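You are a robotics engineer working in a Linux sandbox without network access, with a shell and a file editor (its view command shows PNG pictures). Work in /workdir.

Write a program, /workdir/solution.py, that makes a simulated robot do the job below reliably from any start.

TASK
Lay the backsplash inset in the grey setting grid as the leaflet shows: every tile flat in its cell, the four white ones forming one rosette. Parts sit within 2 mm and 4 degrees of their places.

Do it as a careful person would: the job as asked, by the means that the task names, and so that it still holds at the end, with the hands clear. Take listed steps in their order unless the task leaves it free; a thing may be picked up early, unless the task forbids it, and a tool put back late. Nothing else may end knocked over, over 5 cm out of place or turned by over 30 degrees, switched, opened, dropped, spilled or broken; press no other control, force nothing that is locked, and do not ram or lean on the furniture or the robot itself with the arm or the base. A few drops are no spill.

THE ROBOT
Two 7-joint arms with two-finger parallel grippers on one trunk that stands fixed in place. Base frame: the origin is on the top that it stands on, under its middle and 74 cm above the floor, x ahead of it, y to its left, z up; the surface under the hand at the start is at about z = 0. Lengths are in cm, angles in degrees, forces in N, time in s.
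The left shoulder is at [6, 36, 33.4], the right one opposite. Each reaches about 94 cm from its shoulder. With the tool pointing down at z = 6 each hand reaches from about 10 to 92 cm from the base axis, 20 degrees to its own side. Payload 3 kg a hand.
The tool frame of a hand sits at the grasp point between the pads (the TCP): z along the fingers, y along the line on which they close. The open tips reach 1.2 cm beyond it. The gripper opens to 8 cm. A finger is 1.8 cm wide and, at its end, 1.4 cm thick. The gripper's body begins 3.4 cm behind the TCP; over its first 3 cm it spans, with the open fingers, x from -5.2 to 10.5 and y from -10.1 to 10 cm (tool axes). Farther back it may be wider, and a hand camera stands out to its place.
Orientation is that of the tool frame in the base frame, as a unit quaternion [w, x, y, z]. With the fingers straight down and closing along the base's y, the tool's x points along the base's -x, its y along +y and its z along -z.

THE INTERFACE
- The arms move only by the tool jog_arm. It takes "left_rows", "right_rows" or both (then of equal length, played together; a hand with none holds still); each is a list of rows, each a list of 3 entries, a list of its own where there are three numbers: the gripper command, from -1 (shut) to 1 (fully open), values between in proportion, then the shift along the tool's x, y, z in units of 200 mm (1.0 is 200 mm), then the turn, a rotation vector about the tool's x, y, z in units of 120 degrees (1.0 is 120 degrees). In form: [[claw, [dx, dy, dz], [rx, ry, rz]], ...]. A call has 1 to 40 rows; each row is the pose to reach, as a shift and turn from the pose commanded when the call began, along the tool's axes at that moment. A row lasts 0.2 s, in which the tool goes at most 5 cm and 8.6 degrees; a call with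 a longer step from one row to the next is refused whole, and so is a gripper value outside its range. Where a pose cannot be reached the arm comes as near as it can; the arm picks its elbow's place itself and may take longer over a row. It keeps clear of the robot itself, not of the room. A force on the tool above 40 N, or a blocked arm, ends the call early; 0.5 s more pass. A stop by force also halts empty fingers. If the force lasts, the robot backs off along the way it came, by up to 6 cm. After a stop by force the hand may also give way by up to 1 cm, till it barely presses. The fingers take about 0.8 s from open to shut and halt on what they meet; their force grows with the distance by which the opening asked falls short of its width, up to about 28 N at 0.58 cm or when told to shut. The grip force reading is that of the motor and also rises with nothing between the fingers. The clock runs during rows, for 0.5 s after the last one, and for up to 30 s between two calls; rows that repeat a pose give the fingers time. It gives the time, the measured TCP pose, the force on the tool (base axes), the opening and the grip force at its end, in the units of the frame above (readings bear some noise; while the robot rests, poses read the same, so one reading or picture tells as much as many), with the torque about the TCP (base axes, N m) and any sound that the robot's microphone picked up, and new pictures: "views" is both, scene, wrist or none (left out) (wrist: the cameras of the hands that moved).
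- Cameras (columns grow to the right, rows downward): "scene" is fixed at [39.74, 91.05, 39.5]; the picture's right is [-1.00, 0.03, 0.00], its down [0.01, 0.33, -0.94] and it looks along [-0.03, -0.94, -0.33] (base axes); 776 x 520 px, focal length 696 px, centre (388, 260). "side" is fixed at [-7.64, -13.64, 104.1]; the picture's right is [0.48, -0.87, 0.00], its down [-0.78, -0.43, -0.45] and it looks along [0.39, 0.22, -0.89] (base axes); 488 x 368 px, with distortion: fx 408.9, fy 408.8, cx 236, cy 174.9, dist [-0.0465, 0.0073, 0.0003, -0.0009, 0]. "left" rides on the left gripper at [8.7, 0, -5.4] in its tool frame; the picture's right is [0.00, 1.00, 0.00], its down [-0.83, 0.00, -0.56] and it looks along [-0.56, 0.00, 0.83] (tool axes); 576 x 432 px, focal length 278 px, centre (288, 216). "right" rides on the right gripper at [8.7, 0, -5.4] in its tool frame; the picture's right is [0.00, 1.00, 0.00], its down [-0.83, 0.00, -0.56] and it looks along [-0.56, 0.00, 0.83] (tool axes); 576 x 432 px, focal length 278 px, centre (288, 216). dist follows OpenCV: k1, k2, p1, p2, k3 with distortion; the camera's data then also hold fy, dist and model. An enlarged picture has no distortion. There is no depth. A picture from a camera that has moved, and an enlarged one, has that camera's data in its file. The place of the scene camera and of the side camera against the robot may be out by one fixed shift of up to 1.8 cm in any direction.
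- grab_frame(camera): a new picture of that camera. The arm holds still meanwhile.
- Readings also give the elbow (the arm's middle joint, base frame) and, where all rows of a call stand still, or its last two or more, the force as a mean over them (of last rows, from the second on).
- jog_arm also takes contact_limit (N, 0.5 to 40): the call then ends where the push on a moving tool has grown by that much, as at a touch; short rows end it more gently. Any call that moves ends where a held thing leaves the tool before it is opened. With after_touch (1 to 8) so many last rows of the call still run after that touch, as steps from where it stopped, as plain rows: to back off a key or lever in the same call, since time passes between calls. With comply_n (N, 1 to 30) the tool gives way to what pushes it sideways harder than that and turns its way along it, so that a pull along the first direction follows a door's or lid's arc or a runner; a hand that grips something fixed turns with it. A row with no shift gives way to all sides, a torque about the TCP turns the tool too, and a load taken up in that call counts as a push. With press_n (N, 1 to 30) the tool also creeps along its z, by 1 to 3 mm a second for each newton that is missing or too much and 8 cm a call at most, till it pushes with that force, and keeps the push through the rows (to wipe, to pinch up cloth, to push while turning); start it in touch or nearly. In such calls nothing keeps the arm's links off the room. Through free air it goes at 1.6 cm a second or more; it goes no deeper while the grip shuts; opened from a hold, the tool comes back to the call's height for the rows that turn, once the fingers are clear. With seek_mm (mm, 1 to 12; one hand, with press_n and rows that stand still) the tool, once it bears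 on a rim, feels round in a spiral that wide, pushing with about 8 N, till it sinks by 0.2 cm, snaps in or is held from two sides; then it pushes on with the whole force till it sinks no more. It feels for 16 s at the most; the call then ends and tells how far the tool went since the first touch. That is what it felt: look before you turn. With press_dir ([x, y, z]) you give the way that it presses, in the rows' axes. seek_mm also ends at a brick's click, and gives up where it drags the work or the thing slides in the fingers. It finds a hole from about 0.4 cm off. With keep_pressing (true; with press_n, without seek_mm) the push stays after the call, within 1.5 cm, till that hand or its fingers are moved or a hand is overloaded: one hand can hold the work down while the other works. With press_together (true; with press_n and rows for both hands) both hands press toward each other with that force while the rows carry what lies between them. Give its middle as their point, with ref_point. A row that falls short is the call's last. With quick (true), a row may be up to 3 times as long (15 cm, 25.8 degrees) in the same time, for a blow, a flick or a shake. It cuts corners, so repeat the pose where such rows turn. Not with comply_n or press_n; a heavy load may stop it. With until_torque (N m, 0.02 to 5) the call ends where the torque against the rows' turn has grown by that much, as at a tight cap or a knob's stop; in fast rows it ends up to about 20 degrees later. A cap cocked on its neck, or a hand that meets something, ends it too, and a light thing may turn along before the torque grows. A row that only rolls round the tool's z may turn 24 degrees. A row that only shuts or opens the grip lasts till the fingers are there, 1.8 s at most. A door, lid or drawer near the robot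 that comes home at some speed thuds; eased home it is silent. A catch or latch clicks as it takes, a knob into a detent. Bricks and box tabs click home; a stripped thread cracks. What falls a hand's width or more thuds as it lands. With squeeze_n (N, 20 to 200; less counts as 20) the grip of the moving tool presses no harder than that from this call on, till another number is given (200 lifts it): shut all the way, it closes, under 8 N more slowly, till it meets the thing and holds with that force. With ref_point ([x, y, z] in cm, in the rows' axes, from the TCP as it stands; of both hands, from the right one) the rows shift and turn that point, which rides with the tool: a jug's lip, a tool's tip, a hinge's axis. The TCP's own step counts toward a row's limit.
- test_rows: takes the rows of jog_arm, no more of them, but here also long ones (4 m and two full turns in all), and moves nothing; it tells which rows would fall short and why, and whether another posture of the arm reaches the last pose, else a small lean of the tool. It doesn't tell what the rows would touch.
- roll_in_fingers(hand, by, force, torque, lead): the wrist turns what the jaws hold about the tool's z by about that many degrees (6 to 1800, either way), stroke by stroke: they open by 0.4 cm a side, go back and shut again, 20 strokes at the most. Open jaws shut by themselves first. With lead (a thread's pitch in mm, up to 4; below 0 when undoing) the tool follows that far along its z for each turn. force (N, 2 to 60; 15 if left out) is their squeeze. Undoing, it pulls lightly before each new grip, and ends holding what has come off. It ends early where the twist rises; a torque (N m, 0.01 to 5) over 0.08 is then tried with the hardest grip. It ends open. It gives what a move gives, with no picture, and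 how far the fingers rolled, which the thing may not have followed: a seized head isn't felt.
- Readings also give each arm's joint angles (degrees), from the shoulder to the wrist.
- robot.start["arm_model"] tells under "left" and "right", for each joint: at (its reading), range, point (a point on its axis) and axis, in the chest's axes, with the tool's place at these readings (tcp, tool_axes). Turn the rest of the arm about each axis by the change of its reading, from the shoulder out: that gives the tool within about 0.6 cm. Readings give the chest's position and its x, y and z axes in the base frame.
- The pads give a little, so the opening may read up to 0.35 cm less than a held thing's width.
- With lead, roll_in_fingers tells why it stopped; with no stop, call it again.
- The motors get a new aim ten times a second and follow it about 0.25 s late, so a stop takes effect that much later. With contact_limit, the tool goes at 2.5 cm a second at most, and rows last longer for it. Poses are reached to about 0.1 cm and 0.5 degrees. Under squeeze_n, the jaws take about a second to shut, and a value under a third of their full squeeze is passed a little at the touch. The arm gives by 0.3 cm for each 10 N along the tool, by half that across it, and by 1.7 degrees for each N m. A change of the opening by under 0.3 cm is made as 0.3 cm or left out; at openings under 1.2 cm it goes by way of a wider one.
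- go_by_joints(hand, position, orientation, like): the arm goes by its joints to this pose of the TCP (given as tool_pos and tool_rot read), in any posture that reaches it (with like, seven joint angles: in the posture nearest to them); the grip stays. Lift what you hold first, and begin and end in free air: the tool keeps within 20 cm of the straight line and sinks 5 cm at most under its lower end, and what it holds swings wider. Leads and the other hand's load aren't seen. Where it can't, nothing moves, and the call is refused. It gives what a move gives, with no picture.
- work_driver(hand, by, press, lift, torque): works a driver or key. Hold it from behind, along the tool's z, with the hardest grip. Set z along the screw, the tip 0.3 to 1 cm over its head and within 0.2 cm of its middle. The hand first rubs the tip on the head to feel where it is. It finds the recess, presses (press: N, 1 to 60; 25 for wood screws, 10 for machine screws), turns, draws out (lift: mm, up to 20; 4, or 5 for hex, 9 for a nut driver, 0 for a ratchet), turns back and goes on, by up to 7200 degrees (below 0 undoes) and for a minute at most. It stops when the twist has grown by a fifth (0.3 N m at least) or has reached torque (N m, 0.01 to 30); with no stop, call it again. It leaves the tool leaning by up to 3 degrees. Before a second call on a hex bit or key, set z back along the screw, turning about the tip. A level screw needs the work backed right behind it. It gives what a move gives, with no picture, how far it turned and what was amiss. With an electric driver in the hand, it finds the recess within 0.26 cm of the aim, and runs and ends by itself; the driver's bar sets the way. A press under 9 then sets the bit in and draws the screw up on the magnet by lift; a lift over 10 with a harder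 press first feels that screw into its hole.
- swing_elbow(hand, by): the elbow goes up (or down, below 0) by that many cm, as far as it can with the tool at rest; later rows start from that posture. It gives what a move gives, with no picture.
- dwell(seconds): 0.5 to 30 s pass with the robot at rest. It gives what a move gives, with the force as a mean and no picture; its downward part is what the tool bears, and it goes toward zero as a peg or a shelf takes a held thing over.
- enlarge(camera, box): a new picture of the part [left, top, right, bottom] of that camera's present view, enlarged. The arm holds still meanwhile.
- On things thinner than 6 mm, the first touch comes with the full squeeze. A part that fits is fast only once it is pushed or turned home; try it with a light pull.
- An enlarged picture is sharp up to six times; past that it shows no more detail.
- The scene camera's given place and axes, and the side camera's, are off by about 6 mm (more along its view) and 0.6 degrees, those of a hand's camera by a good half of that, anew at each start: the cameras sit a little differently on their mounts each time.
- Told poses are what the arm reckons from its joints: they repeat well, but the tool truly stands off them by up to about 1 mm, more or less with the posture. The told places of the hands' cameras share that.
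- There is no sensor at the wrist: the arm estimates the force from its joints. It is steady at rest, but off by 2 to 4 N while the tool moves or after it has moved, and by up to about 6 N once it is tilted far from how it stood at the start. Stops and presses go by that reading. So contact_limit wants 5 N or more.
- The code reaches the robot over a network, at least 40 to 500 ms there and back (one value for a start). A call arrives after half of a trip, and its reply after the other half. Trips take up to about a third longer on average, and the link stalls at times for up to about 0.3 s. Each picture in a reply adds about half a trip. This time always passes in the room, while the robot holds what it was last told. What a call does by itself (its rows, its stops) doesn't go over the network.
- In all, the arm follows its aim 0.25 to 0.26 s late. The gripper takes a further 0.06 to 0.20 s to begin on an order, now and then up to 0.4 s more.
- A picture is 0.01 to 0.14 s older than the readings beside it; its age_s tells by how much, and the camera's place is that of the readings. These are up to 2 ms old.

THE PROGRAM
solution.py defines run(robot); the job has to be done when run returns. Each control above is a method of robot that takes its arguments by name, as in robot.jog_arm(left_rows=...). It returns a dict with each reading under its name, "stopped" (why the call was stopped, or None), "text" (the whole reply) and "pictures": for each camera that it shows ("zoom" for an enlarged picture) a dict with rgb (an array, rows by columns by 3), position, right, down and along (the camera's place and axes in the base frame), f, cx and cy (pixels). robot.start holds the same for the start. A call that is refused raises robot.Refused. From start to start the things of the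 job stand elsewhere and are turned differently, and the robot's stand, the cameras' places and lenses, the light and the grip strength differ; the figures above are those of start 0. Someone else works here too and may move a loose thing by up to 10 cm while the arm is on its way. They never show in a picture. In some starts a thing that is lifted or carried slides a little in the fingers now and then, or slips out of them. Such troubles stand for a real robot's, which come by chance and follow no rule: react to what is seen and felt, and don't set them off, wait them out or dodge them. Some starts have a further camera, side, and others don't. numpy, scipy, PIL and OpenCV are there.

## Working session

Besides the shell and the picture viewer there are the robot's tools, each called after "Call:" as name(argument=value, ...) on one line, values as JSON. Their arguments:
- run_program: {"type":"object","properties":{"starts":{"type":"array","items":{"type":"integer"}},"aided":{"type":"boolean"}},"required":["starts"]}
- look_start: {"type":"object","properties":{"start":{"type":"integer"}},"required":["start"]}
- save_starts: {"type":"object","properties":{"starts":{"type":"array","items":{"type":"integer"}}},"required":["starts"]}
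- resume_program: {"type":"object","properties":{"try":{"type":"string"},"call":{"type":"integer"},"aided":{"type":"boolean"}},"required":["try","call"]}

Start 0 reads:
t: 0.0
left_tool_pos: [58.04, 37.47, 25.86]
left_tool_rot: [0.0, 0.0, 1.0, 0.0]
left_ft_force: [0.0, 0.0, 0.0]
left_torque: [0.0, 0.0, 0.0]
left_opening: 7.99
left_gripper_force: 0.1
left_joint angles: [-2.5, 0.6, 0.9, 129.4, 0.0, 50.0, -1.5]
left_elbow: [14.51, 36.18, 64.9]
right_tool_pos: [48.88, -16.98, 31.42]
right_tool_rot: [0.0, 0.0, 1.0, 0.0]
right_ft_force: [0.0, 0.0, 0.0]
right_torque: [0.0, 0.0, 0.0]
right_opening: 7.99
right_gripper_force: 0.0
right_joint angles: [-1.1, -13.4, 24.1, 135.0, 6.5, 57.5, 18.9]
right_elbow: [6.1, -32.62, 65.91]
chest position: [-0.01, -0.02, 33.41]
chest axes: [[1.0, 0.0004, 0.0], [-0.0004, 1.0, 0.0], [0.0, 0.0, 1.0]]
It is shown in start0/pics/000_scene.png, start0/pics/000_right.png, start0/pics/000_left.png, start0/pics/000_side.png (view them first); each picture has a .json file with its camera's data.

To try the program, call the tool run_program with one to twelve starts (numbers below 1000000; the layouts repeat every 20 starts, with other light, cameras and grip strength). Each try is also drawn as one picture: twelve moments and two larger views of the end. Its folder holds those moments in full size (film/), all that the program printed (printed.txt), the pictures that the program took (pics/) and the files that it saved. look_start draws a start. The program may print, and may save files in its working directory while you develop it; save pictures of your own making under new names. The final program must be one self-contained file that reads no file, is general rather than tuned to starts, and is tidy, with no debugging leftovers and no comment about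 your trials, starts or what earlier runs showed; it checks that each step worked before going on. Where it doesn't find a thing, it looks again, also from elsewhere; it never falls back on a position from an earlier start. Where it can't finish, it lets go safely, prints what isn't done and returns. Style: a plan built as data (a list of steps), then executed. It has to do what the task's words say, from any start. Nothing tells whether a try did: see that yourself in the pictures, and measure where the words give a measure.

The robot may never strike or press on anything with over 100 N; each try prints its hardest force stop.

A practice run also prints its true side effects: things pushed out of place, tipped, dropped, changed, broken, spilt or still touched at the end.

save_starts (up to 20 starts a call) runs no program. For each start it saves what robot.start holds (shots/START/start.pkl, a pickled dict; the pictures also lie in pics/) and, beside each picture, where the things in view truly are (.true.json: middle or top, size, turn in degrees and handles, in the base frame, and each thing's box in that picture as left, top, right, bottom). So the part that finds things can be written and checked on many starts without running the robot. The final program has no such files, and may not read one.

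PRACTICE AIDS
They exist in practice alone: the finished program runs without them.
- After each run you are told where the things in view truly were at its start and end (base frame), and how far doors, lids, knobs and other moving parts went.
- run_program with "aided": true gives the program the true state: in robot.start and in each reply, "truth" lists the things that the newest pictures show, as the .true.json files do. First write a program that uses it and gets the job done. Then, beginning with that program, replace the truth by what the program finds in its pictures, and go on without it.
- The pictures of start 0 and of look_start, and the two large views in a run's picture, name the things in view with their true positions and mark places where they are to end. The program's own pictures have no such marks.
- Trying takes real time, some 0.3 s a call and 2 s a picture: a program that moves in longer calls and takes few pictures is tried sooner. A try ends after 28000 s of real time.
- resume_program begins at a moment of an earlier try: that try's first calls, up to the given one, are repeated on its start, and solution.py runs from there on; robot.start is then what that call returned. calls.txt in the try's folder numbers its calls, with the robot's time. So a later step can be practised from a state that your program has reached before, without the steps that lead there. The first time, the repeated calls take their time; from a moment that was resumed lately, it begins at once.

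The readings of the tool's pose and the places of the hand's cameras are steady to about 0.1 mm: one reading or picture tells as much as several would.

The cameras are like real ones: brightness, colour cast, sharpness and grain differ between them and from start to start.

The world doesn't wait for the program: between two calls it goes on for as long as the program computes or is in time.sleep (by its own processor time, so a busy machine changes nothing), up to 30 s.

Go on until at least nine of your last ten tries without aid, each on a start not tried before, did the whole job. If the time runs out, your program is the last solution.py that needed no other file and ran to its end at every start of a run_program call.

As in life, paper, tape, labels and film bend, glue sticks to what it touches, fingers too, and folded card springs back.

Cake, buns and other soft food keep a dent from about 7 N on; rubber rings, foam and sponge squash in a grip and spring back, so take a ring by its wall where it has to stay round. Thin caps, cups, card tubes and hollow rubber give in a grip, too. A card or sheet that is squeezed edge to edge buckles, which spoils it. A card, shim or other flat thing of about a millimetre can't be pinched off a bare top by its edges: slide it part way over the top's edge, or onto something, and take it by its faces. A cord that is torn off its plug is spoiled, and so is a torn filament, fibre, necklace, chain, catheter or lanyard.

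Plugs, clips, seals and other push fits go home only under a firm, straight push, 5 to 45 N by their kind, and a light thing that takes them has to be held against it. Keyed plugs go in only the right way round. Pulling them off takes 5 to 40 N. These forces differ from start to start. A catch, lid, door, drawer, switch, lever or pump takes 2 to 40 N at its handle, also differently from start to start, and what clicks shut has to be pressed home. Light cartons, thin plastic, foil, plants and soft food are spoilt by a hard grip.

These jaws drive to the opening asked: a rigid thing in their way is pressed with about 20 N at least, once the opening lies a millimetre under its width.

```bash
cd /workdir; ls -laR . | head -50; cat start0/pics/*.json; nproc; python3 -c "import cv2, scipy, numpy; print(cv2.__version__, scipy.__version__, numpy.__version__)"
```

```text
.:
total 16
drwxr-xr-x  4 agent agent 4096 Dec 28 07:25 .
drwxr-xr-x 22 root  root  4096 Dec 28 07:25 ..
drwxr-xr-x  2 agent agent 4096 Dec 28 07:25 pics
drwxr-xr-x  3 agent agent 4096 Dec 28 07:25 start0

./pics:
total 8
drwxr-xr-x 2 agent agent 4096 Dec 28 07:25 .
drwxr-xr-x 4 agent agent 4096 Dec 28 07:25 ..

./start0:
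total 12
drwxr-xr-x 3 agent agent 4096 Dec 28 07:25 .
drwxr-xr-x 4 agent agent 4096 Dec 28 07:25 ..
drwxr-xr-x 2 agent agent 4096 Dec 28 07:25 pics

./start0/pics:
total 1528
drwxr-xr-x 2 agent agent   4096 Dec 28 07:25 .
drwxr-xr-x 3 agent agent   4096 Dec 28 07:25 ..
-rw-r--r-- 1 agent agent    191 Jan  1  1970 000_left.json
-rw-r--r-- 1 agent agent 304503 Jan  1  1970 000_left.png
-rw-r--r-- 1 agent agent    193 Jan  1  1970 000_right.json
-rw-r--r-- 1 agent agent 330681 Jan  1  1970 000_right.png
-rw-r--r-- 1 agent agent    192 Jan  1  1970 000_scene.json
-rw-r--r-- 1 agent agent 581196 Jan  1  1970 000_scene.png
-rw-r--r-- 1 agent agent    275 Jan  1  1970 000_side.json
-rw-r--r-- 1 agent agent 318494 Jan  1  1970 000_side.png
{"position": [49.29, 37.45, 31.17], "right": [0.0003, 1.0, -0.0], "down": [0.8269, -0.0002, 0.5624], "along": [0.5624, -0.0002, -0.8269], "f": 278.5, "cx": 288.0, "cy": 216.0, "age_s": 0.026}{"position": [40.18, -16.98, 36.76], "right": [0.0012, 1.0, -0.0001], "down": [0.8271, -0.0009, 0.562], "along": [0.562, -0.0008, -0.8271], "f": 278.5, "cx": 288.0, "cy": 216.0, "age_s": 0.022}{"position": [39.74, 91.05, 39.5], "right": [-0.9996, 0.0297, 0.0], "down": [0.0099, 0.3318, -0.9433], "along": [-0.028, -0.9429, -0.332], "f": 696.1, "cx": 388.0, "cy": 260.0, "age_s": 0.067}{"position": [-7.64, -13.64, 104.1], "right": [0.4847, -0.8747, 0.0], "down": [-0.7818, -0.4332, -0.4484], "along": [0.3922, 0.2174, -0.8938], "f": 408.9, "cx": 236.0, "cy": 174.9, "fy": 408.8, "dist": [-0.0465, 0.0073, 0.0003, -0.0009, 0], "model": "radial", "age_s": 0.047}2
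4.12.0 1.16.1 2.3.5
```

View /workdir/start0/pics/000_scene.png

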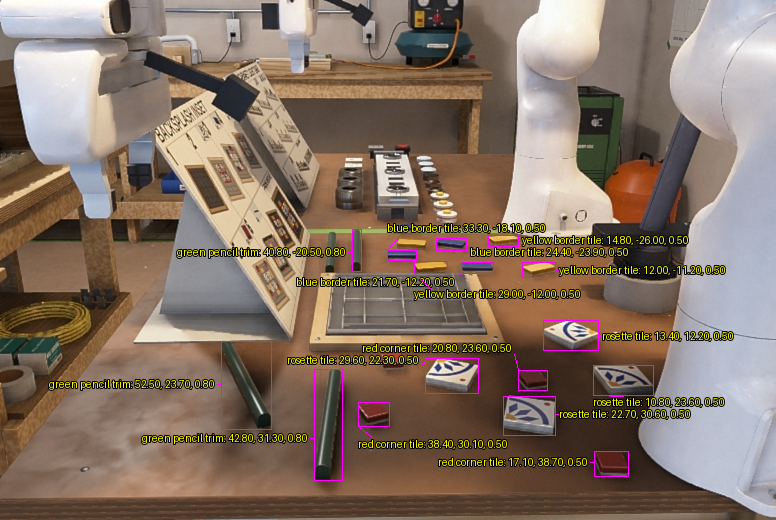

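View /workdir/start0/pics/000_right.png

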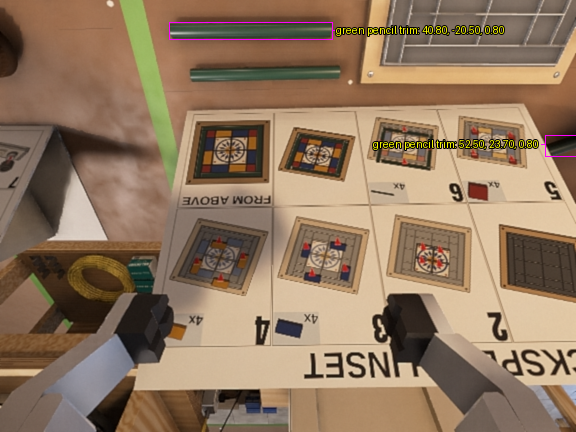

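View /workdir/start0/pics/000_left.png

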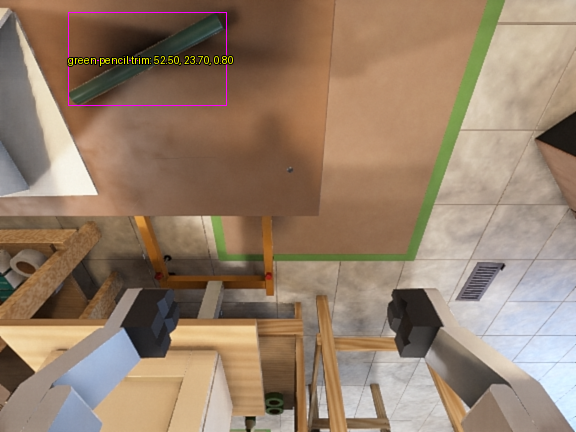

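View /workdir/start0/pics/000_side.png

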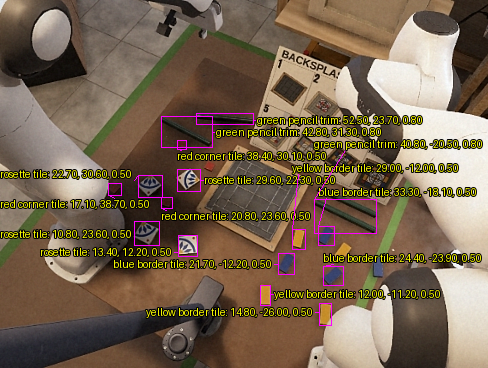

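Call:
save_starts(starts=[0,1,2,3,4,5,6,7,8,9,10,11,12,13,14,15,16,17,18,19])

```text
shots/0: start.pkl, pics/000_scene.true.json, pics/000_right.true.json, pics/000_left.true.json, pics/000_side.true.json
shots/1: start.pkl, pics/000_scene.true.json, pics/000_right.true.json, pics/000_left.true.json, pics/000_side.true.json
shots/2: start.pkl, pics/000_scene.true.json, pics/000_right.true.json, pics/000_left.true.json, pics/000_side.true.json
shots/3: start.pkl, pics/000_scene.true.json, pics/000_right.true.json, pics/000_left.true.json, pics/000_side.true.json
shots/4: start.pkl, pics/000_scene.true.json, pics/000_right.true.json, pics/000_left.true.json, pics/000_side.true.json
shots/5: start.pkl, pics/000_scene.true.json, pics/000_right.true.json, pics/000_left.true.json, pics/000_side.true.json
shots/6: start.pkl, pics/000_scene.true.json, pics/000_right.true.json, pics/000_left.true.json, pics/000_side.true.json
shots/7: start.pkl, pics/000_scene.true.json, pics/000_right.true.json, pics/000_left.true.json, pics/000_side.true.json
shots/8: start.pkl, pics/000_scene.true.json, pics/000_right.true.json, pics/000_left.true.json, pics/000_side.true.json
shots/9: start.pkl, pics/000_scene.true.json, pics/000_right.true.json, pics/000_left.true.json, pics/000_side.true.json
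shots/10: start.pkl, pics/000_scene.true.json, pics/000_right.true.json, pics/000_left.true.json, pics/000_side.true.json
shots/11: start.pkl, pics/000_scene.true.json, pics/000_right.true.json, pics/000_left.true.json, pics/000_side.true.json
shots/12: start.pkl, pics/000_scene.true.json, pics/000_right.true.json, pics/000_left.true.json, pics/000_side.true.json
shots/13: start.pkl, pics/000_scene.true.json, pics/000_right.true.json, pics/000_left.true.json, pics/000_side.true.json
shots/14: start.pkl, pics/000_scene.true.json, pics/000_right.true.json, pics/000_left.true.json, pics/000_side.true.json
shots/15: start.pkl, pics/000_scene.true.json, pics/000_right.true.json, pics/000_left.true.json, pics/000_side.true.json
shots/16: start.pkl, pics/000_scene.true.json, pics/000_right.true.json, pics/000_left.true.json, pics/000_side.true.json
shots/17: start.pkl, pics/000_scene.true.json, pics/000_right.true.json, pics/000_left.true.json, pics/000_side.true.json
shots/18: start.pkl, pics/000_scene.true.json, pics/000_right.true.json, pics/000_left.true.json, pics/000_side.true.json
shots/19: start.pkl, pics/000_scene.true.json, pics/000_right.true.json, pics/000_left.true.json, pics/000_side.true.json
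```

Call:
look_start(start=1)

```text
t: 0.0
left_tool_pos: [51.87, 42.67, 25.44]
left_tool_rot: [0.0, 0.0, 1.0, 0.0]
left_ft_force: [0.0, 0.0, 0.0]
left_torque: [0.0, 0.0, 0.0]
left_opening: 7.99
left_gripper_force: 0.0
left_joint angles: [-9.3, -8.3, 1.0, 140.6, 0.2, 47.7, -8.4]
left_elbow: [9.6, 36.39, 65.92]
right_tool_pos: [58.35, -16.66, 34.82]
right_tool_rot: [0.0, -0.001, 1.0, 0.0]
right_ft_force: [0.0, 0.0, 0.0]
right_torque: [0.0, 0.0, 0.0]
right_opening: 7.99
right_gripper_force: 0.0
right_joint angles: [15.5, 1.1, 4.8, 114.7, -0.1, 64.1, 20.3]
right_elbow: [14.32, -33.0, 64.81]
chest position: [0.01, -0.0, 33.39]
chest axes: [[1.0, 0.0, 0.0], [0.0, 1.0, 0.0], [0.0, 0.0, 1.0]]
pictures: runs/002_start1/pics/000_scene.png, runs/002_start1/pics/000_right.png, runs/002_start1/pics/000_left.png, runs/002_start1/pics/000_side.png
```

```bash
cd /workdir; ls shots/0 shots/0/pics; cat shots/0/pics/000_scene.true.json; echo; cat shots/0/pics/000_side.true.json; echo; python3 -c "
import pickle
s=pickle.load(open('shots/0/start.pkl','rb'))
for k,v in s.items():
    if k=='pictures':
        for c,p in v.items(): print(c,{a:(b if a!='rgb' else b.shape) for a,b in p.items()})
    else: print(k,v)
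"
```

```text
shots/0:
pics
start.pkl

shots/0/pics:
000_left.json
000_left.png
000_left.true.json
000_right.json
000_right.png
000_right.true.json
000_scene.json
000_scene.png
000_scene.true.json
000_side.json
000_side.png
000_side.true.json
{"time_s": 0.0, "things": [{"name": "rosette tile", "centre": [13.4, 12.2, 0.5], "size": [4.8, 4.8, 1.0], "yaw": 34.0, "tilt": 0, "foot_top_z": [0.0, 1.0], "box": [543, 320, 598, 350]}, {"name": "blue border tile", "centre": [21.7, -12.2, 0.5], "size": [4.8, 2.4, 1.0], "yaw": -1.0, "tilt": 0, "foot_top_z": [0.0, 1.0], "box": [461, 262, 493, 273]}, {"name": "yellow border tile", "centre": [12.0, -11.2, 0.5], "size": [4.8, 2.4, 1.0], "yaw": 27.0, "tilt": 0, "foot_top_z": [0.0, 1.0], "box": [522, 262, 555, 277]}, {"name": "red corner tile", "centre": [17.1, 38.7, 0.5], "size": [2.4, 2.4, 1.0], "yaw": -94.0, "tilt": 0, "foot_top_z": [0.0, 1.0], "box": [594, 451, 628, 476]}, {"name": "green pencil trim", "centre": [42.8, 31.3, 0.8], "size": [17.2, 1.4, 1.6], "yaw": -91.0, "tilt": 0, "foot_top_z": [0.0, 1.6], "box": [314, 369, 342, 480]}, {"name": "rosette tile", "centre": [10.8, 23.6, 0.5], "size": [4.8, 4.8, 1.0], "yaw": -86.0, "tilt": 0, "foot_top_z": [0.0, 1.0], "box": [593, 365, 653, 395]}, {"name": "blue border tile", "centre": [24.4, -23.9, 0.5], "size": [4.8, 2.4, 1.0], "yaw": -23.0, "tilt": 0, "foot_top_z": [0.0, 1.0], "box": [436, 238, 466, 250]}, {"name": "yellow border tile", "centre": [14.8, -26.0, 0.5], "size": [4.8, 2.4, 1.0], "yaw": 19.0, "tilt": 0, "foot_top_z": [0.0, 1.0], "box": [488, 235, 518, 246]}, {"name": "red corner tile", "centre": [20.8, 23.6, 0.5], "size": [2.4, 2.4, 1.0], "yaw": -77.0, "tilt": 0, "foot_top_z": [0.0, 1.0], "box": [518, 370, 547, 390]}, {"name": "green pencil trim", "centre": [52.5, 23.7, 0.8],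 "size": [17.2, 1.4, 1.6], "yaw": -67.0, "tilt": 0, "foot_top_z": [0.0, 1.6], "box": [221, 341, 271, 429]}, {"name": "rosette tile", "centre": [29.6, 22.3, 0.5], "size": [4.8, 4.8, 1.0], "yaw": 157.0, "tilt": 0, "foot_top_z": [0.0, 1.0], "box": [425, 358, 478, 393]}, {"name": "blue border tile", "centre": [33.3, -18.1, 0.5], "size": [4.8, 2.4, 1.0], "yaw": -1.0, "tilt": 0, "foot_top_z": [0.0, 1.0], "box": [387, 250, 416, 260]}, {"name": "yellow border tile", "centre": [29.0, -12.0, 0.5], "size": [4.8, 2.4, 1.0], "yaw": 13.0, "tilt": 0, "foot_top_z": [0.0, 1.0], "box": [414, 261, 447, 273]}, {"name": "red corner tile", "centre": [38.4, 30.1, 0.5], "size": [2.4, 2.4, 1.0], "yaw": -67.0, "tilt": 0, "foot_top_z": [0.0, 1.0], "box": [358, 402, 389, 426]}, {"name": "green pencil trim", "centre": [40.8, -20.5, 0.8], "size": [17.2, 1.4, 1.6], "yaw": -89.0, "tilt": 0, "foot_top_z": [0.0, 1.6], "box": [352, 229, 361, 271]}, {"name": "rosette tile", "centre": [22.7, 30.6, 0.5], "size": [4.8, 4.8, 1.0], "yaw": -106.0, "tilt": 0, "foot_top_z": [0.0, 1.0], "box": [503, 396, 555, 435]}]}
{"time_s": 0.0, "things": [{"name": "rosette tile", "centre": [13.4, 12.2, 0.5], "size": [4.8, 4.8, 1.0], "yaw": 34.0, "tilt": 0, "foot_top_z": [0.0, 1.0], "box": [178, 235, 197, 256]}, {"name": "blue border tile", "centre": [21.7, -12.2, 0.5], "size": [4.8, 2.4, 1.0], "yaw": -1.0, "tilt": 0, "foot_top_z": [0.0, 1.0], "box": [278, 253, 294, 274]}, {"name": "yellow border tile", "centre": [12.0, -11.2, 0.5], "size": [4.8, 2.4, 1.0], "yaw": 27.0, "tilt": 0, "foot_top_z": [0.0, 1.0], "box": [260, 285, 270, 305]}, {"name": "red corner tile", "centre": [17.1, 38.7, 0.5], "size": [2.4, 2.4, 1.0], "yaw": -94.0, "tilt": 0, "foot_top_z": [0.0, 1.0], "box": [108, 183, 121, 195]}, {"name": "green pencil trim", "centre":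 [42.8, 31.3, 0.8], "size": [17.2, 1.4, 1.6], "yaw": -91.0, "tilt": 0, "foot_top_z": [0.0, 1.6], "box": [161, 116, 212, 147]}, {"name": "rosette tile", "centre": [10.8, 23.6, 0.5], "size": [4.8, 4.8, 1.0], "yaw": -86.0, "tilt": 0, "foot_top_z": [0.0, 1.0], "box": [134, 221, 159, 245]}, {"name": "blue border tile", "centre": [24.4, -23.9, 0.5], "size": [4.8, 2.4, 1.0], "yaw": -23.0, "tilt": 0, "foot_top_z": [0.0, 1.0], "box": [323, 266, 343, 285]}, {"name": "yellow border tile", "centre": [14.8, -26.0, 0.5], "size": [4.8, 2.4, 1.0], "yaw": 19.0, "tilt": 0, "foot_top_z": [0.0, 1.0], "box": [319, 303, 331, 325]}, {"name": "red corner tile", "centre": [20.8, 23.6, 0.5], "size": [2.4, 2.4, 1.0], "yaw": -77.0, "tilt": 0, "foot_top_z": [0.0, 1.0], "box": [161, 197, 172, 208]}, {"name": "green pencil trim", "centre": [52.5, 23.7, 0.8], "size": [17.2, 1.4, 1.6], "yaw": -67.0, "tilt": 0, "foot_top_z": [0.0, 1.6], "box": [196, 113, 253, 124]}, {"name": "rosette tile", "centre": [29.6, 22.3, 0.5], "size": [4.8, 4.8, 1.0], "yaw": 157.0, "tilt": 0, "foot_top_z": [0.0, 1.0], "box": [177, 169, 200, 191]}, {"name": "blue border tile", "centre": [33.3, -18.1, 0.5], "size": [4.8, 2.4, 1.0], "yaw": -1.0, "tilt": 0, "foot_top_z": [0.0, 1.0], "box": [318, 226, 334, 245]}, {"name": "yellow border tile", "centre": [29.0, -12.0, 0.5], "size": [4.8, 2.4, 1.0], "yaw": 13.0, "tilt": 0, "foot_top_z": [0.0, 1.0], "box": [292, 229, 305, 249]}, {"name": "red corner tile", "centre": [38.4, 30.1, 0.5], "size": [2.4, 2.4, 1.0], "yaw": -67.0, "tilt": 0, "foot_top_z": [0.0, 1.0], "box": [177, 140, 186, 149]}, {"name": "green pencil trim", "centre": [40.8, -20.5, 0.8], "size": [17.2, 1.4, 1.6], "yaw": -89.0, "tilt": 0, "foot_top_z": [0.0, 1.6], "box": [314, 199, 376, 233]}, {"name": "rosette tile", "centre":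 [22.7, 30.6, 0.5], "size": [4.8, 4.8, 1.0], "yaw": -106.0, "tilt": 0, "foot_top_z": [0.0, 1.0], "box": [138, 175, 162, 197]}]}
stopped None
text t: 0.0
left_tool_pos: [58.04, 37.47, 25.86]
left_tool_rot: [0.0, 0.0, 1.0, 0.0]
left_ft_force: [0.0, 0.0, 0.0]
left_torque: [0.0, 0.0, 0.0]
left_opening: 7.99
left_gripper_force: 0.1
left_joint angles: [-2.5, 0.6, 0.9, 129.4, 0.0, 50.0, -1.5]
left_elbow: [14.51, 36.18, 64.9]
right_tool_pos: [48.88, -16.98, 31.42]
right_tool_rot: [0.0, 0.0, 1.0, 0.0]
right_ft_force: [0.0, 0.0, 0.0]
right_torque: [0.0, 0.0, 0.0]
right_opening: 7.99
right_gripper_force: 0.0
right_joint angles: [-1.1, -13.4, 24.1, 135.0, 6.5, 57.5, 18.9]
right_elbow: [6.1, -32.62, 65.91]
chest position: [-0.01, -0.02, 33.41]
chest axes: [[1.0, 0.0004, 0.0], [-0.0004, 1.0, 0.0], [0.0, 0.0, 1.0]]
t 0.0
left_tool_pos [58.04, 37.47, 25.86]
left_tool_rot [0.0, 0.0, 1.0, 0.0]
left_ft_force [0.0, 0.0, 0.0]
left_torque [0.0, 0.0, 0.0]
left_opening 7.99
left_gripper_force 0.1
left_joint angles [-2.5, 0.6, 0.9, 129.4, 0.0, 50.0, -1.5]
left_elbow [14.51, 36.18, 64.9]
right_tool_pos [48.88, -16.98, 31.42]
right_tool_rot [0.0, 0.0, 1.0, 0.0]
right_ft_force [0.0, 0.0, 0.0]
right_torque [0.0, 0.0, 0.0]
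right_opening 7.99
right_gripper_force 0.0
right_joint angles [-1.1, -13.4, 24.1, 135.0, 6.5, 57.5, 18.9]
right_elbow [6.1, -32.62, 65.91]
chest position [-0.01, -0.02, 33.41]
chest axes [[1.0, 0.0004, 0.0], [-0.0004, 1.0, 0.0], [0.0, 0.0, 1.0]]
scene {'position': array([39.74, 91.05, 39.5 ]), 'right': array([-0.9996,  0.0297,  0.    ]), 'down': array([ 0.0099,  0.3318, -0.9433]), 'along': array([-0.028 , -0.9429, -0.332 ]), 'f': 696.1, 'cx': 388.0, 'cy': 260.0, 'age_s': 0.067, 'rgb': (520, 776, 3)}
right {'position': array([ 40.18, -16.98,  36.76]), 'right': array([ 1.2e-03,  1.0e+00, -1.0e-04]), 'down': array([ 0.8271, -0.0009,  0.562 ]), 'along': array([ 5.620e-01, -8.000e-04, -8.271e-01]), 'f': 278.5, 'cx': 288.0, 'cy': 216.0, 'age_s': 0.022, 'rgb': (432, 576, 3)}
left {'position': array([49.29, 37.45, 31.17]), 'right': array([ 3.e-04,  1.e+00, -0.e+00]), 'down': array([ 8.269e-01, -2.000e-04,  5.624e-01]), 'along': array([ 5.624e-01, -2.000e-04, -8.269e-01]), 'f': 278.5, 'cx': 288.0, 'cy': 216.0, 'age_s': 0.026, 'rgb': (432, 576, 3)}
side {'position': array([ -7.64, -13.64, 104.1 ]), 'right': array([ 0.4847, -0.8747,  0.    ]), 'down': array([-0.7818, -0.4332, -0.4484]), 'along': array([ 0.3922,  0.2174, -0.8938]), 'f': 408.9, 'cx': 236.0, 'cy': 174.9, 'fy': 408.8, 'dist': array([-0.0465,  0.0073,  0.0003, -0.0009,  0.    ]), 'model': 'radial', 'age_s': 0.047, 'rgb': (368, 488, 3)}
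arm_model {'left': {'at': [-2.53, 0.56, 0.94, 129.44, -0.03, 50.0, -1.55], 'range': [[-164.0, 164.0], [-99.0, 99.0], [-164.0, 164.0], [6.0, 174.0], [-164.0, 164.0], [-33.0, 179.0], [-209.0, 119.0]], 'point': [[6.0, 36.0, 0.0], [6.0, 36.0, 0.0], [6.31, 36.01, 31.6], [14.55, 36.24, 31.52], [49.26, 37.2, 13.16], [49.26, 37.2, 13.16], [58.06, 37.44, 2.46]], 'axis': [[0.0, 0.0, -1.0], [-0.0441, 0.999, 0.0], [-0.0097, -0.0004, -1.0], [-0.0277, 0.9996, -0.0002], [-0.7658, -0.0211, 0.6427], [-0.0273, 0.9996, 0.0002], [-0.0002, -0.0002, 1.0]], 'slides': [False, False, False, False, False, False, False], 'tcp': [58.06, 37.45, -7.54], 'tool_axes': [[-1.0, -0.0003, -0.0002], [-0.0003, 1.0, 0.0002], [0.0002, 0.0002, -1.0]]}, 'right': {'at': [-1.11, -13.43, 24.06, 135.02, 6.47, 57.47, 18.91], 'range': [[-164.0, 164.0], [-99.0, 99.0], [-164.0, 164.0], [6.0, 174.0], [-164.0, 164.0], [-33.0, 179.0], [-209.0, 119.0]], 'point': [[6.0, -36.0, 0.0], [6.0, -36.0, 0.0], [-1.34, -35.86, 30.74], [6.05, -32.64, 32.49], [40.55, -19.86, 18.74], [40.55, -19.86, 18.74], [48.87, -17.01, 8.04]], 'axis': [[0.0, 0.0, 1.0], [0.0194, 0.9998, 0.0], [-0.2323, 0.0045, 0.9726], [-0.3788, 0.9206, -0.0947], [0.7976, 0.2728, -0.538], [-0.3235, 0.9462, 0.0002], [-0.0003, 0.0001, -1.0]], 'slides': [False, False, False, False, False, False, False], 'tcp': [48.87, -17.01, -1.96], 'tool_axes': [[-1.0, 0.0007, 0.0003], [0.0007, 1.0, 0.0001], [-0.0003, 0.0001, -1.0]]}}
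```

View /workdir/runs/002_start1/pics/000_scene.png

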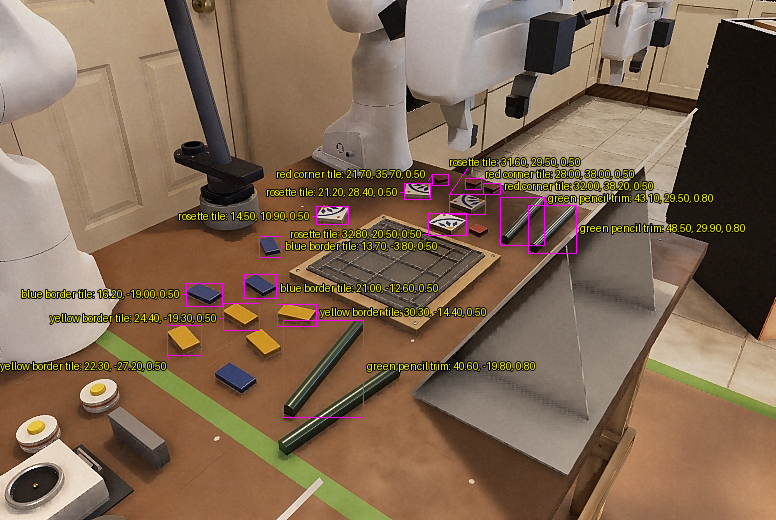

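```bash
cd /workdir; mkdir -p tmp; python3 -c "
import pickle, numpy as np, cv2, json, os
ims=[];sides=[];rs=[]
for i in range(20):
    s=pickle.load(open(f'shots/{i}/start.pkl','rb'))
    p=s['pictures']
    print(i, list(p), [p[c]['rgb'].shape for c in p], s['left_tool_pos'], s['right_tool_pos'], s['left_tool_rot'], s['right_tool_rot'], p['scene']['position'], p['left']['f'],p['right']['f'], s['chest position'])
    im=cv2.resize(p['scene']['rgb'][:,:,::-1],(620,416),interpolation=cv2.INTER_AREA).copy(); cv2.putText(im,str(i),(5,25),0,1,(0,255,255),2); ims.append(im)
    im=p['right']['rgb'][:,:,::-1].copy(); cv2.putText(im,str(i),(5,25),0,1,(0,255,255),2); rs.append(im)
for k in range(0,20,10):
    L=ims[k:k+10]+[ims[0]*0]*2
    cv2.imwrite(f'tmp/scenes{k}.png',np.vstack([np.hstack(L[j:j+3]) for j in range(0,12,3)]))
    L=rs[k:k+10]+[rs[0]*0]*2
    cv2.imwrite(f'tmp/rights{k}.png',np.vstack([np.hstack(L[j:j+3]) for j in range(0,12,3)]))
"
```

```text
0 ['scene', 'right', 'left', 'side'] [(520, 776, 3), (432, 576, 3), (432, 576, 3), (368, 488, 3)] [58.04, 37.47, 25.86] [48.88, -16.98, 31.42] [0.0, 0.0, 1.0, 0.0] [0.0, 0.0, 1.0, 0.0] [39.74 91.05 39.5 ] 278.5 278.5 [-0.01, -0.02, 33.41]
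1 ['scene', 'right', 'left', 'side'] [(520, 776, 3), (432, 576, 3), (432, 576, 3), (368, 488, 3)] [51.87, 42.67, 25.44] [58.35, -16.66, 34.82] [0.0, 0.0, 1.0, 0.0] [0.0, -0.001, 1.0, 0.0] [ 79.47 -58.42  51.2 ] 278.5 278.5 [0.01, -0.0, 33.39]
2 ['scene', 'right', 'left', 'side'] [(520, 776, 3), (432, 576, 3), (432, 576, 3), (368, 488, 3)] [48.42, 28.86, 30.58] [58.66, -19.84, 28.16] [0.0, 0.0, 1.0, 0.0] [0.0, 0.0, 1.0, 0.0] [53.52 78.02 52.65] 278.5 278.5 [0.0, 0.01, 33.38]
3 ['scene', 'right', 'left', 'side'] [(520, 776, 3), (432, 576, 3), (432, 576, 3), (368, 488, 3)] [55.61, 30.41, 25.7] [55.08, -8.59, 26.3] [0.0, -0.001, 1.0, 0.0] [0.0, 0.0, 1.0, 0.0] [ 49.91 -84.38  34.5 ] 278.5 278.5 [-0.0, 0.02, 33.4]
4 ['scene', 'right', 'left', 'side'] [(520, 776, 3), (432, 576, 3), (432, 576, 3), (368, 488, 3)] [53.11, 41.14, 30.43] [54.01, -4.96, 27.82] [0.0, 0.0, 1.0, 0.0] [0.0, -0.001, 1.0, 0.0] [ 17.84 -84.36  33.17] 278.5 278.5 [0.0, 0.0, 33.41]
5 ['scene', 'right', 'left', 'side'] [(520, 776, 3), (432, 576, 3), (432, 576, 3), (368, 488, 3)] [47.28, 40.7, 28.39] [63.91, -12.59, 34.66] [0.0, 0.0, 1.0, 0.0] [0.0, 0.0, 1.0, 0.0] [ 62.46 -74.1   44.46] 278.5 278.5 [-0.0, -0.0, 33.4]
6 ['scene', 'right', 'left', 'side'] [(520, 776, 3), (432, 576, 3), (432, 576, 3), (368, 488, 3)] [51.09, 40.65, 34.38] [60.47, -17.89, 27.13] [0.001, -0.001, 1.0, 0.0] [0.0, 0.0, 1.0, 0.0] [26.69 89.06 46.04] 278.5 278.5 [-0.0, -0.02, 33.4]
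7 ['scene', 'right', 'left', 'side'] [(520, 776, 3), (432, 576, 3), (432, 576, 3), (368, 488, 3)] [48.48, 36.08, 31.64] [55.78, -4.74, 34.89] [0.0, 0.0, 1.0, 0.0] [0.0, 0.0, 1.0, 0.0] [67.76 76.98 36.41] 278.5 278.5 [-0.0, 0.01, 33.38]
8 ['scene', 'right', 'left', 'side'] [(520, 776, 3), (432, 576, 3), (432, 576, 3), (368, 488, 3)] [53.12, 37.94, 32.36] [58.73, -6.36, 31.02] [0.0, 0.0, 1.0, 0.0] [0.001, -0.001, 1.0, 0.001] [11.21 84.87 49.85] 278.5 278.5 [0.0, 0.01, 33.41]
9 ['scene', 'right', 'left', 'side'] [(520, 776, 3), (432, 576, 3), (432, 576, 3), (368, 488, 3)] [50.4, 44.35, 25.64] [59.25, -8.27, 33.91] [0.001, 0.002, 1.0, 0.0] [-0.001, -0.002, 1.0, -0.001] [30.83 92.9  36.12] 278.5 278.5 [0.0, 0.0, 33.4]
10 ['scene', 'right', 'left', 'side'] [(520, 776, 3), (432, 576, 3), (432, 576, 3), (368, 488, 3)] [56.38, 33.01, 32.9] [64.13, -10.19, 28.56] [0.0, 0.0, 1.0, 0.0] [0.001, 0.0, 1.0, 0.0] [47.04 81.72 51.18] 278.5 278.5 [-0.01, -0.0, 33.4]
11 ['scene', 'right', 'left', 'side'] [(520, 776, 3), (432, 576, 3), (432, 576, 3), (368, 488, 3)] [56.37, 36.72, 32.7] [51.92, -12.44, 24.18] [0.0, 0.0, 1.0, 0.0] [0.0, -0.002, 1.0, -0.001] [ 84.55 109.79  47.3 ] 278.5 278.5 [0.01, -0.0, 33.4]
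12 ['scene', 'right', 'left', 'side'] [(520, 776, 3), (432, 576, 3), (432, 576, 3), (368, 488, 3)] [59.3, 31.59, 24.75] [53.39, -11.74, 32.81] [0.0, 0.0, 1.0, 0.0] [0.0, 0.0, 1.0, 0.0] [ 76.44 -66.32  42.83] 278.5 278.5 [0.01, -0.01, 33.41]
13 ['scene', 'right', 'left', 'side'] [(520, 776, 3), (432, 576, 3), (432, 576, 3), (368, 488, 3)] [52.19, 43.56, 33.81] [66.82, -17.76, 32.2] [0.0, 0.0, 1.0, 0.0] [0.0, -0.001, 1.0, 0.0] [ 68.06 -68.18  52.14] 278.5 278.5 [0.01, 0.0, 33.39]
14 ['scene', 'right', 'left', 'side'] [(520, 776, 3), (432, 576, 3), (432, 576, 3), (368, 488, 3)] [53.44, 40.72, 30.45] [51.03, -10.16, 25.59] [0.0, -0.001, 1.0, 0.0] [0.0, 0.0, 1.0, 0.0] [53.22 89.53 31.77] 278.5 278.5 [-0.01, -0.01, 33.41]
15 ['scene', 'right', 'left', 'side'] [(520, 776, 3), (432, 576, 3), (432, 576, 3), (368, 488, 3)] [52.74, 32.97, 32.98] [48.26, -4.42, 24.56] [0.0, 0.0, 1.0, 0.0] [0.0, -0.001, 1.0, -0.001] [52.86 82.03 45.16] 278.5 278.5 [-0.01, -0.01, 33.4]
16 ['scene', 'right', 'left', 'side'] [(520, 776, 3), (432, 576, 3), (432, 576, 3), (368, 488, 3)] [52.48, 42.0, 24.24] [54.27, -12.39, 29.51] [0.0, -0.001, 1.0, -0.001] [0.0, 0.0, 1.0, 0.0] [ 58.74 -78.26  36.55] 278.5 278.5 [0.01, 0.01, 33.4]
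17 ['scene', 'right', 'left', 'side'] [(520, 776, 3), (432, 576, 3), (432, 576, 3), (368, 488, 3)] [57.95, 37.43, 26.56] [55.01, -10.36, 28.87] [0.0, 0.0, 1.0, 0.0] [0.0, 0.0, 1.0, 0.0] [ 8.48 89.47 40.73] 278.5 278.5 [-0.01, -0.02, 33.39]
18 ['scene', 'right', 'left', 'side'] [(520, 776, 3), (432, 576, 3), (432, 576, 3), (368, 488, 3)] [48.27, 29.24, 30.96] [50.46, -11.59, 34.23] [0.0, 0.0, 1.0, 0.0] [0.0, 0.0, 1.0, 0.0] [ 48.52 -81.49  37.41] 278.5 278.5 [0.01, -0.0, 33.41]
19 ['scene', 'right', 'left', 'side'] [(520, 776, 3), (432, 576, 3), (432, 576, 3), (368, 488, 3)] [44.55, 33.9, 30.99] [54.29, -9.7, 34.15] [0.0, 0.0, 1.0, 0.0] [0.0, 0.0, 1.0, 0.0] [ 72.28 -63.8   53.29] 278.5 278.5 [0.02, 0.0, 33.41]
```

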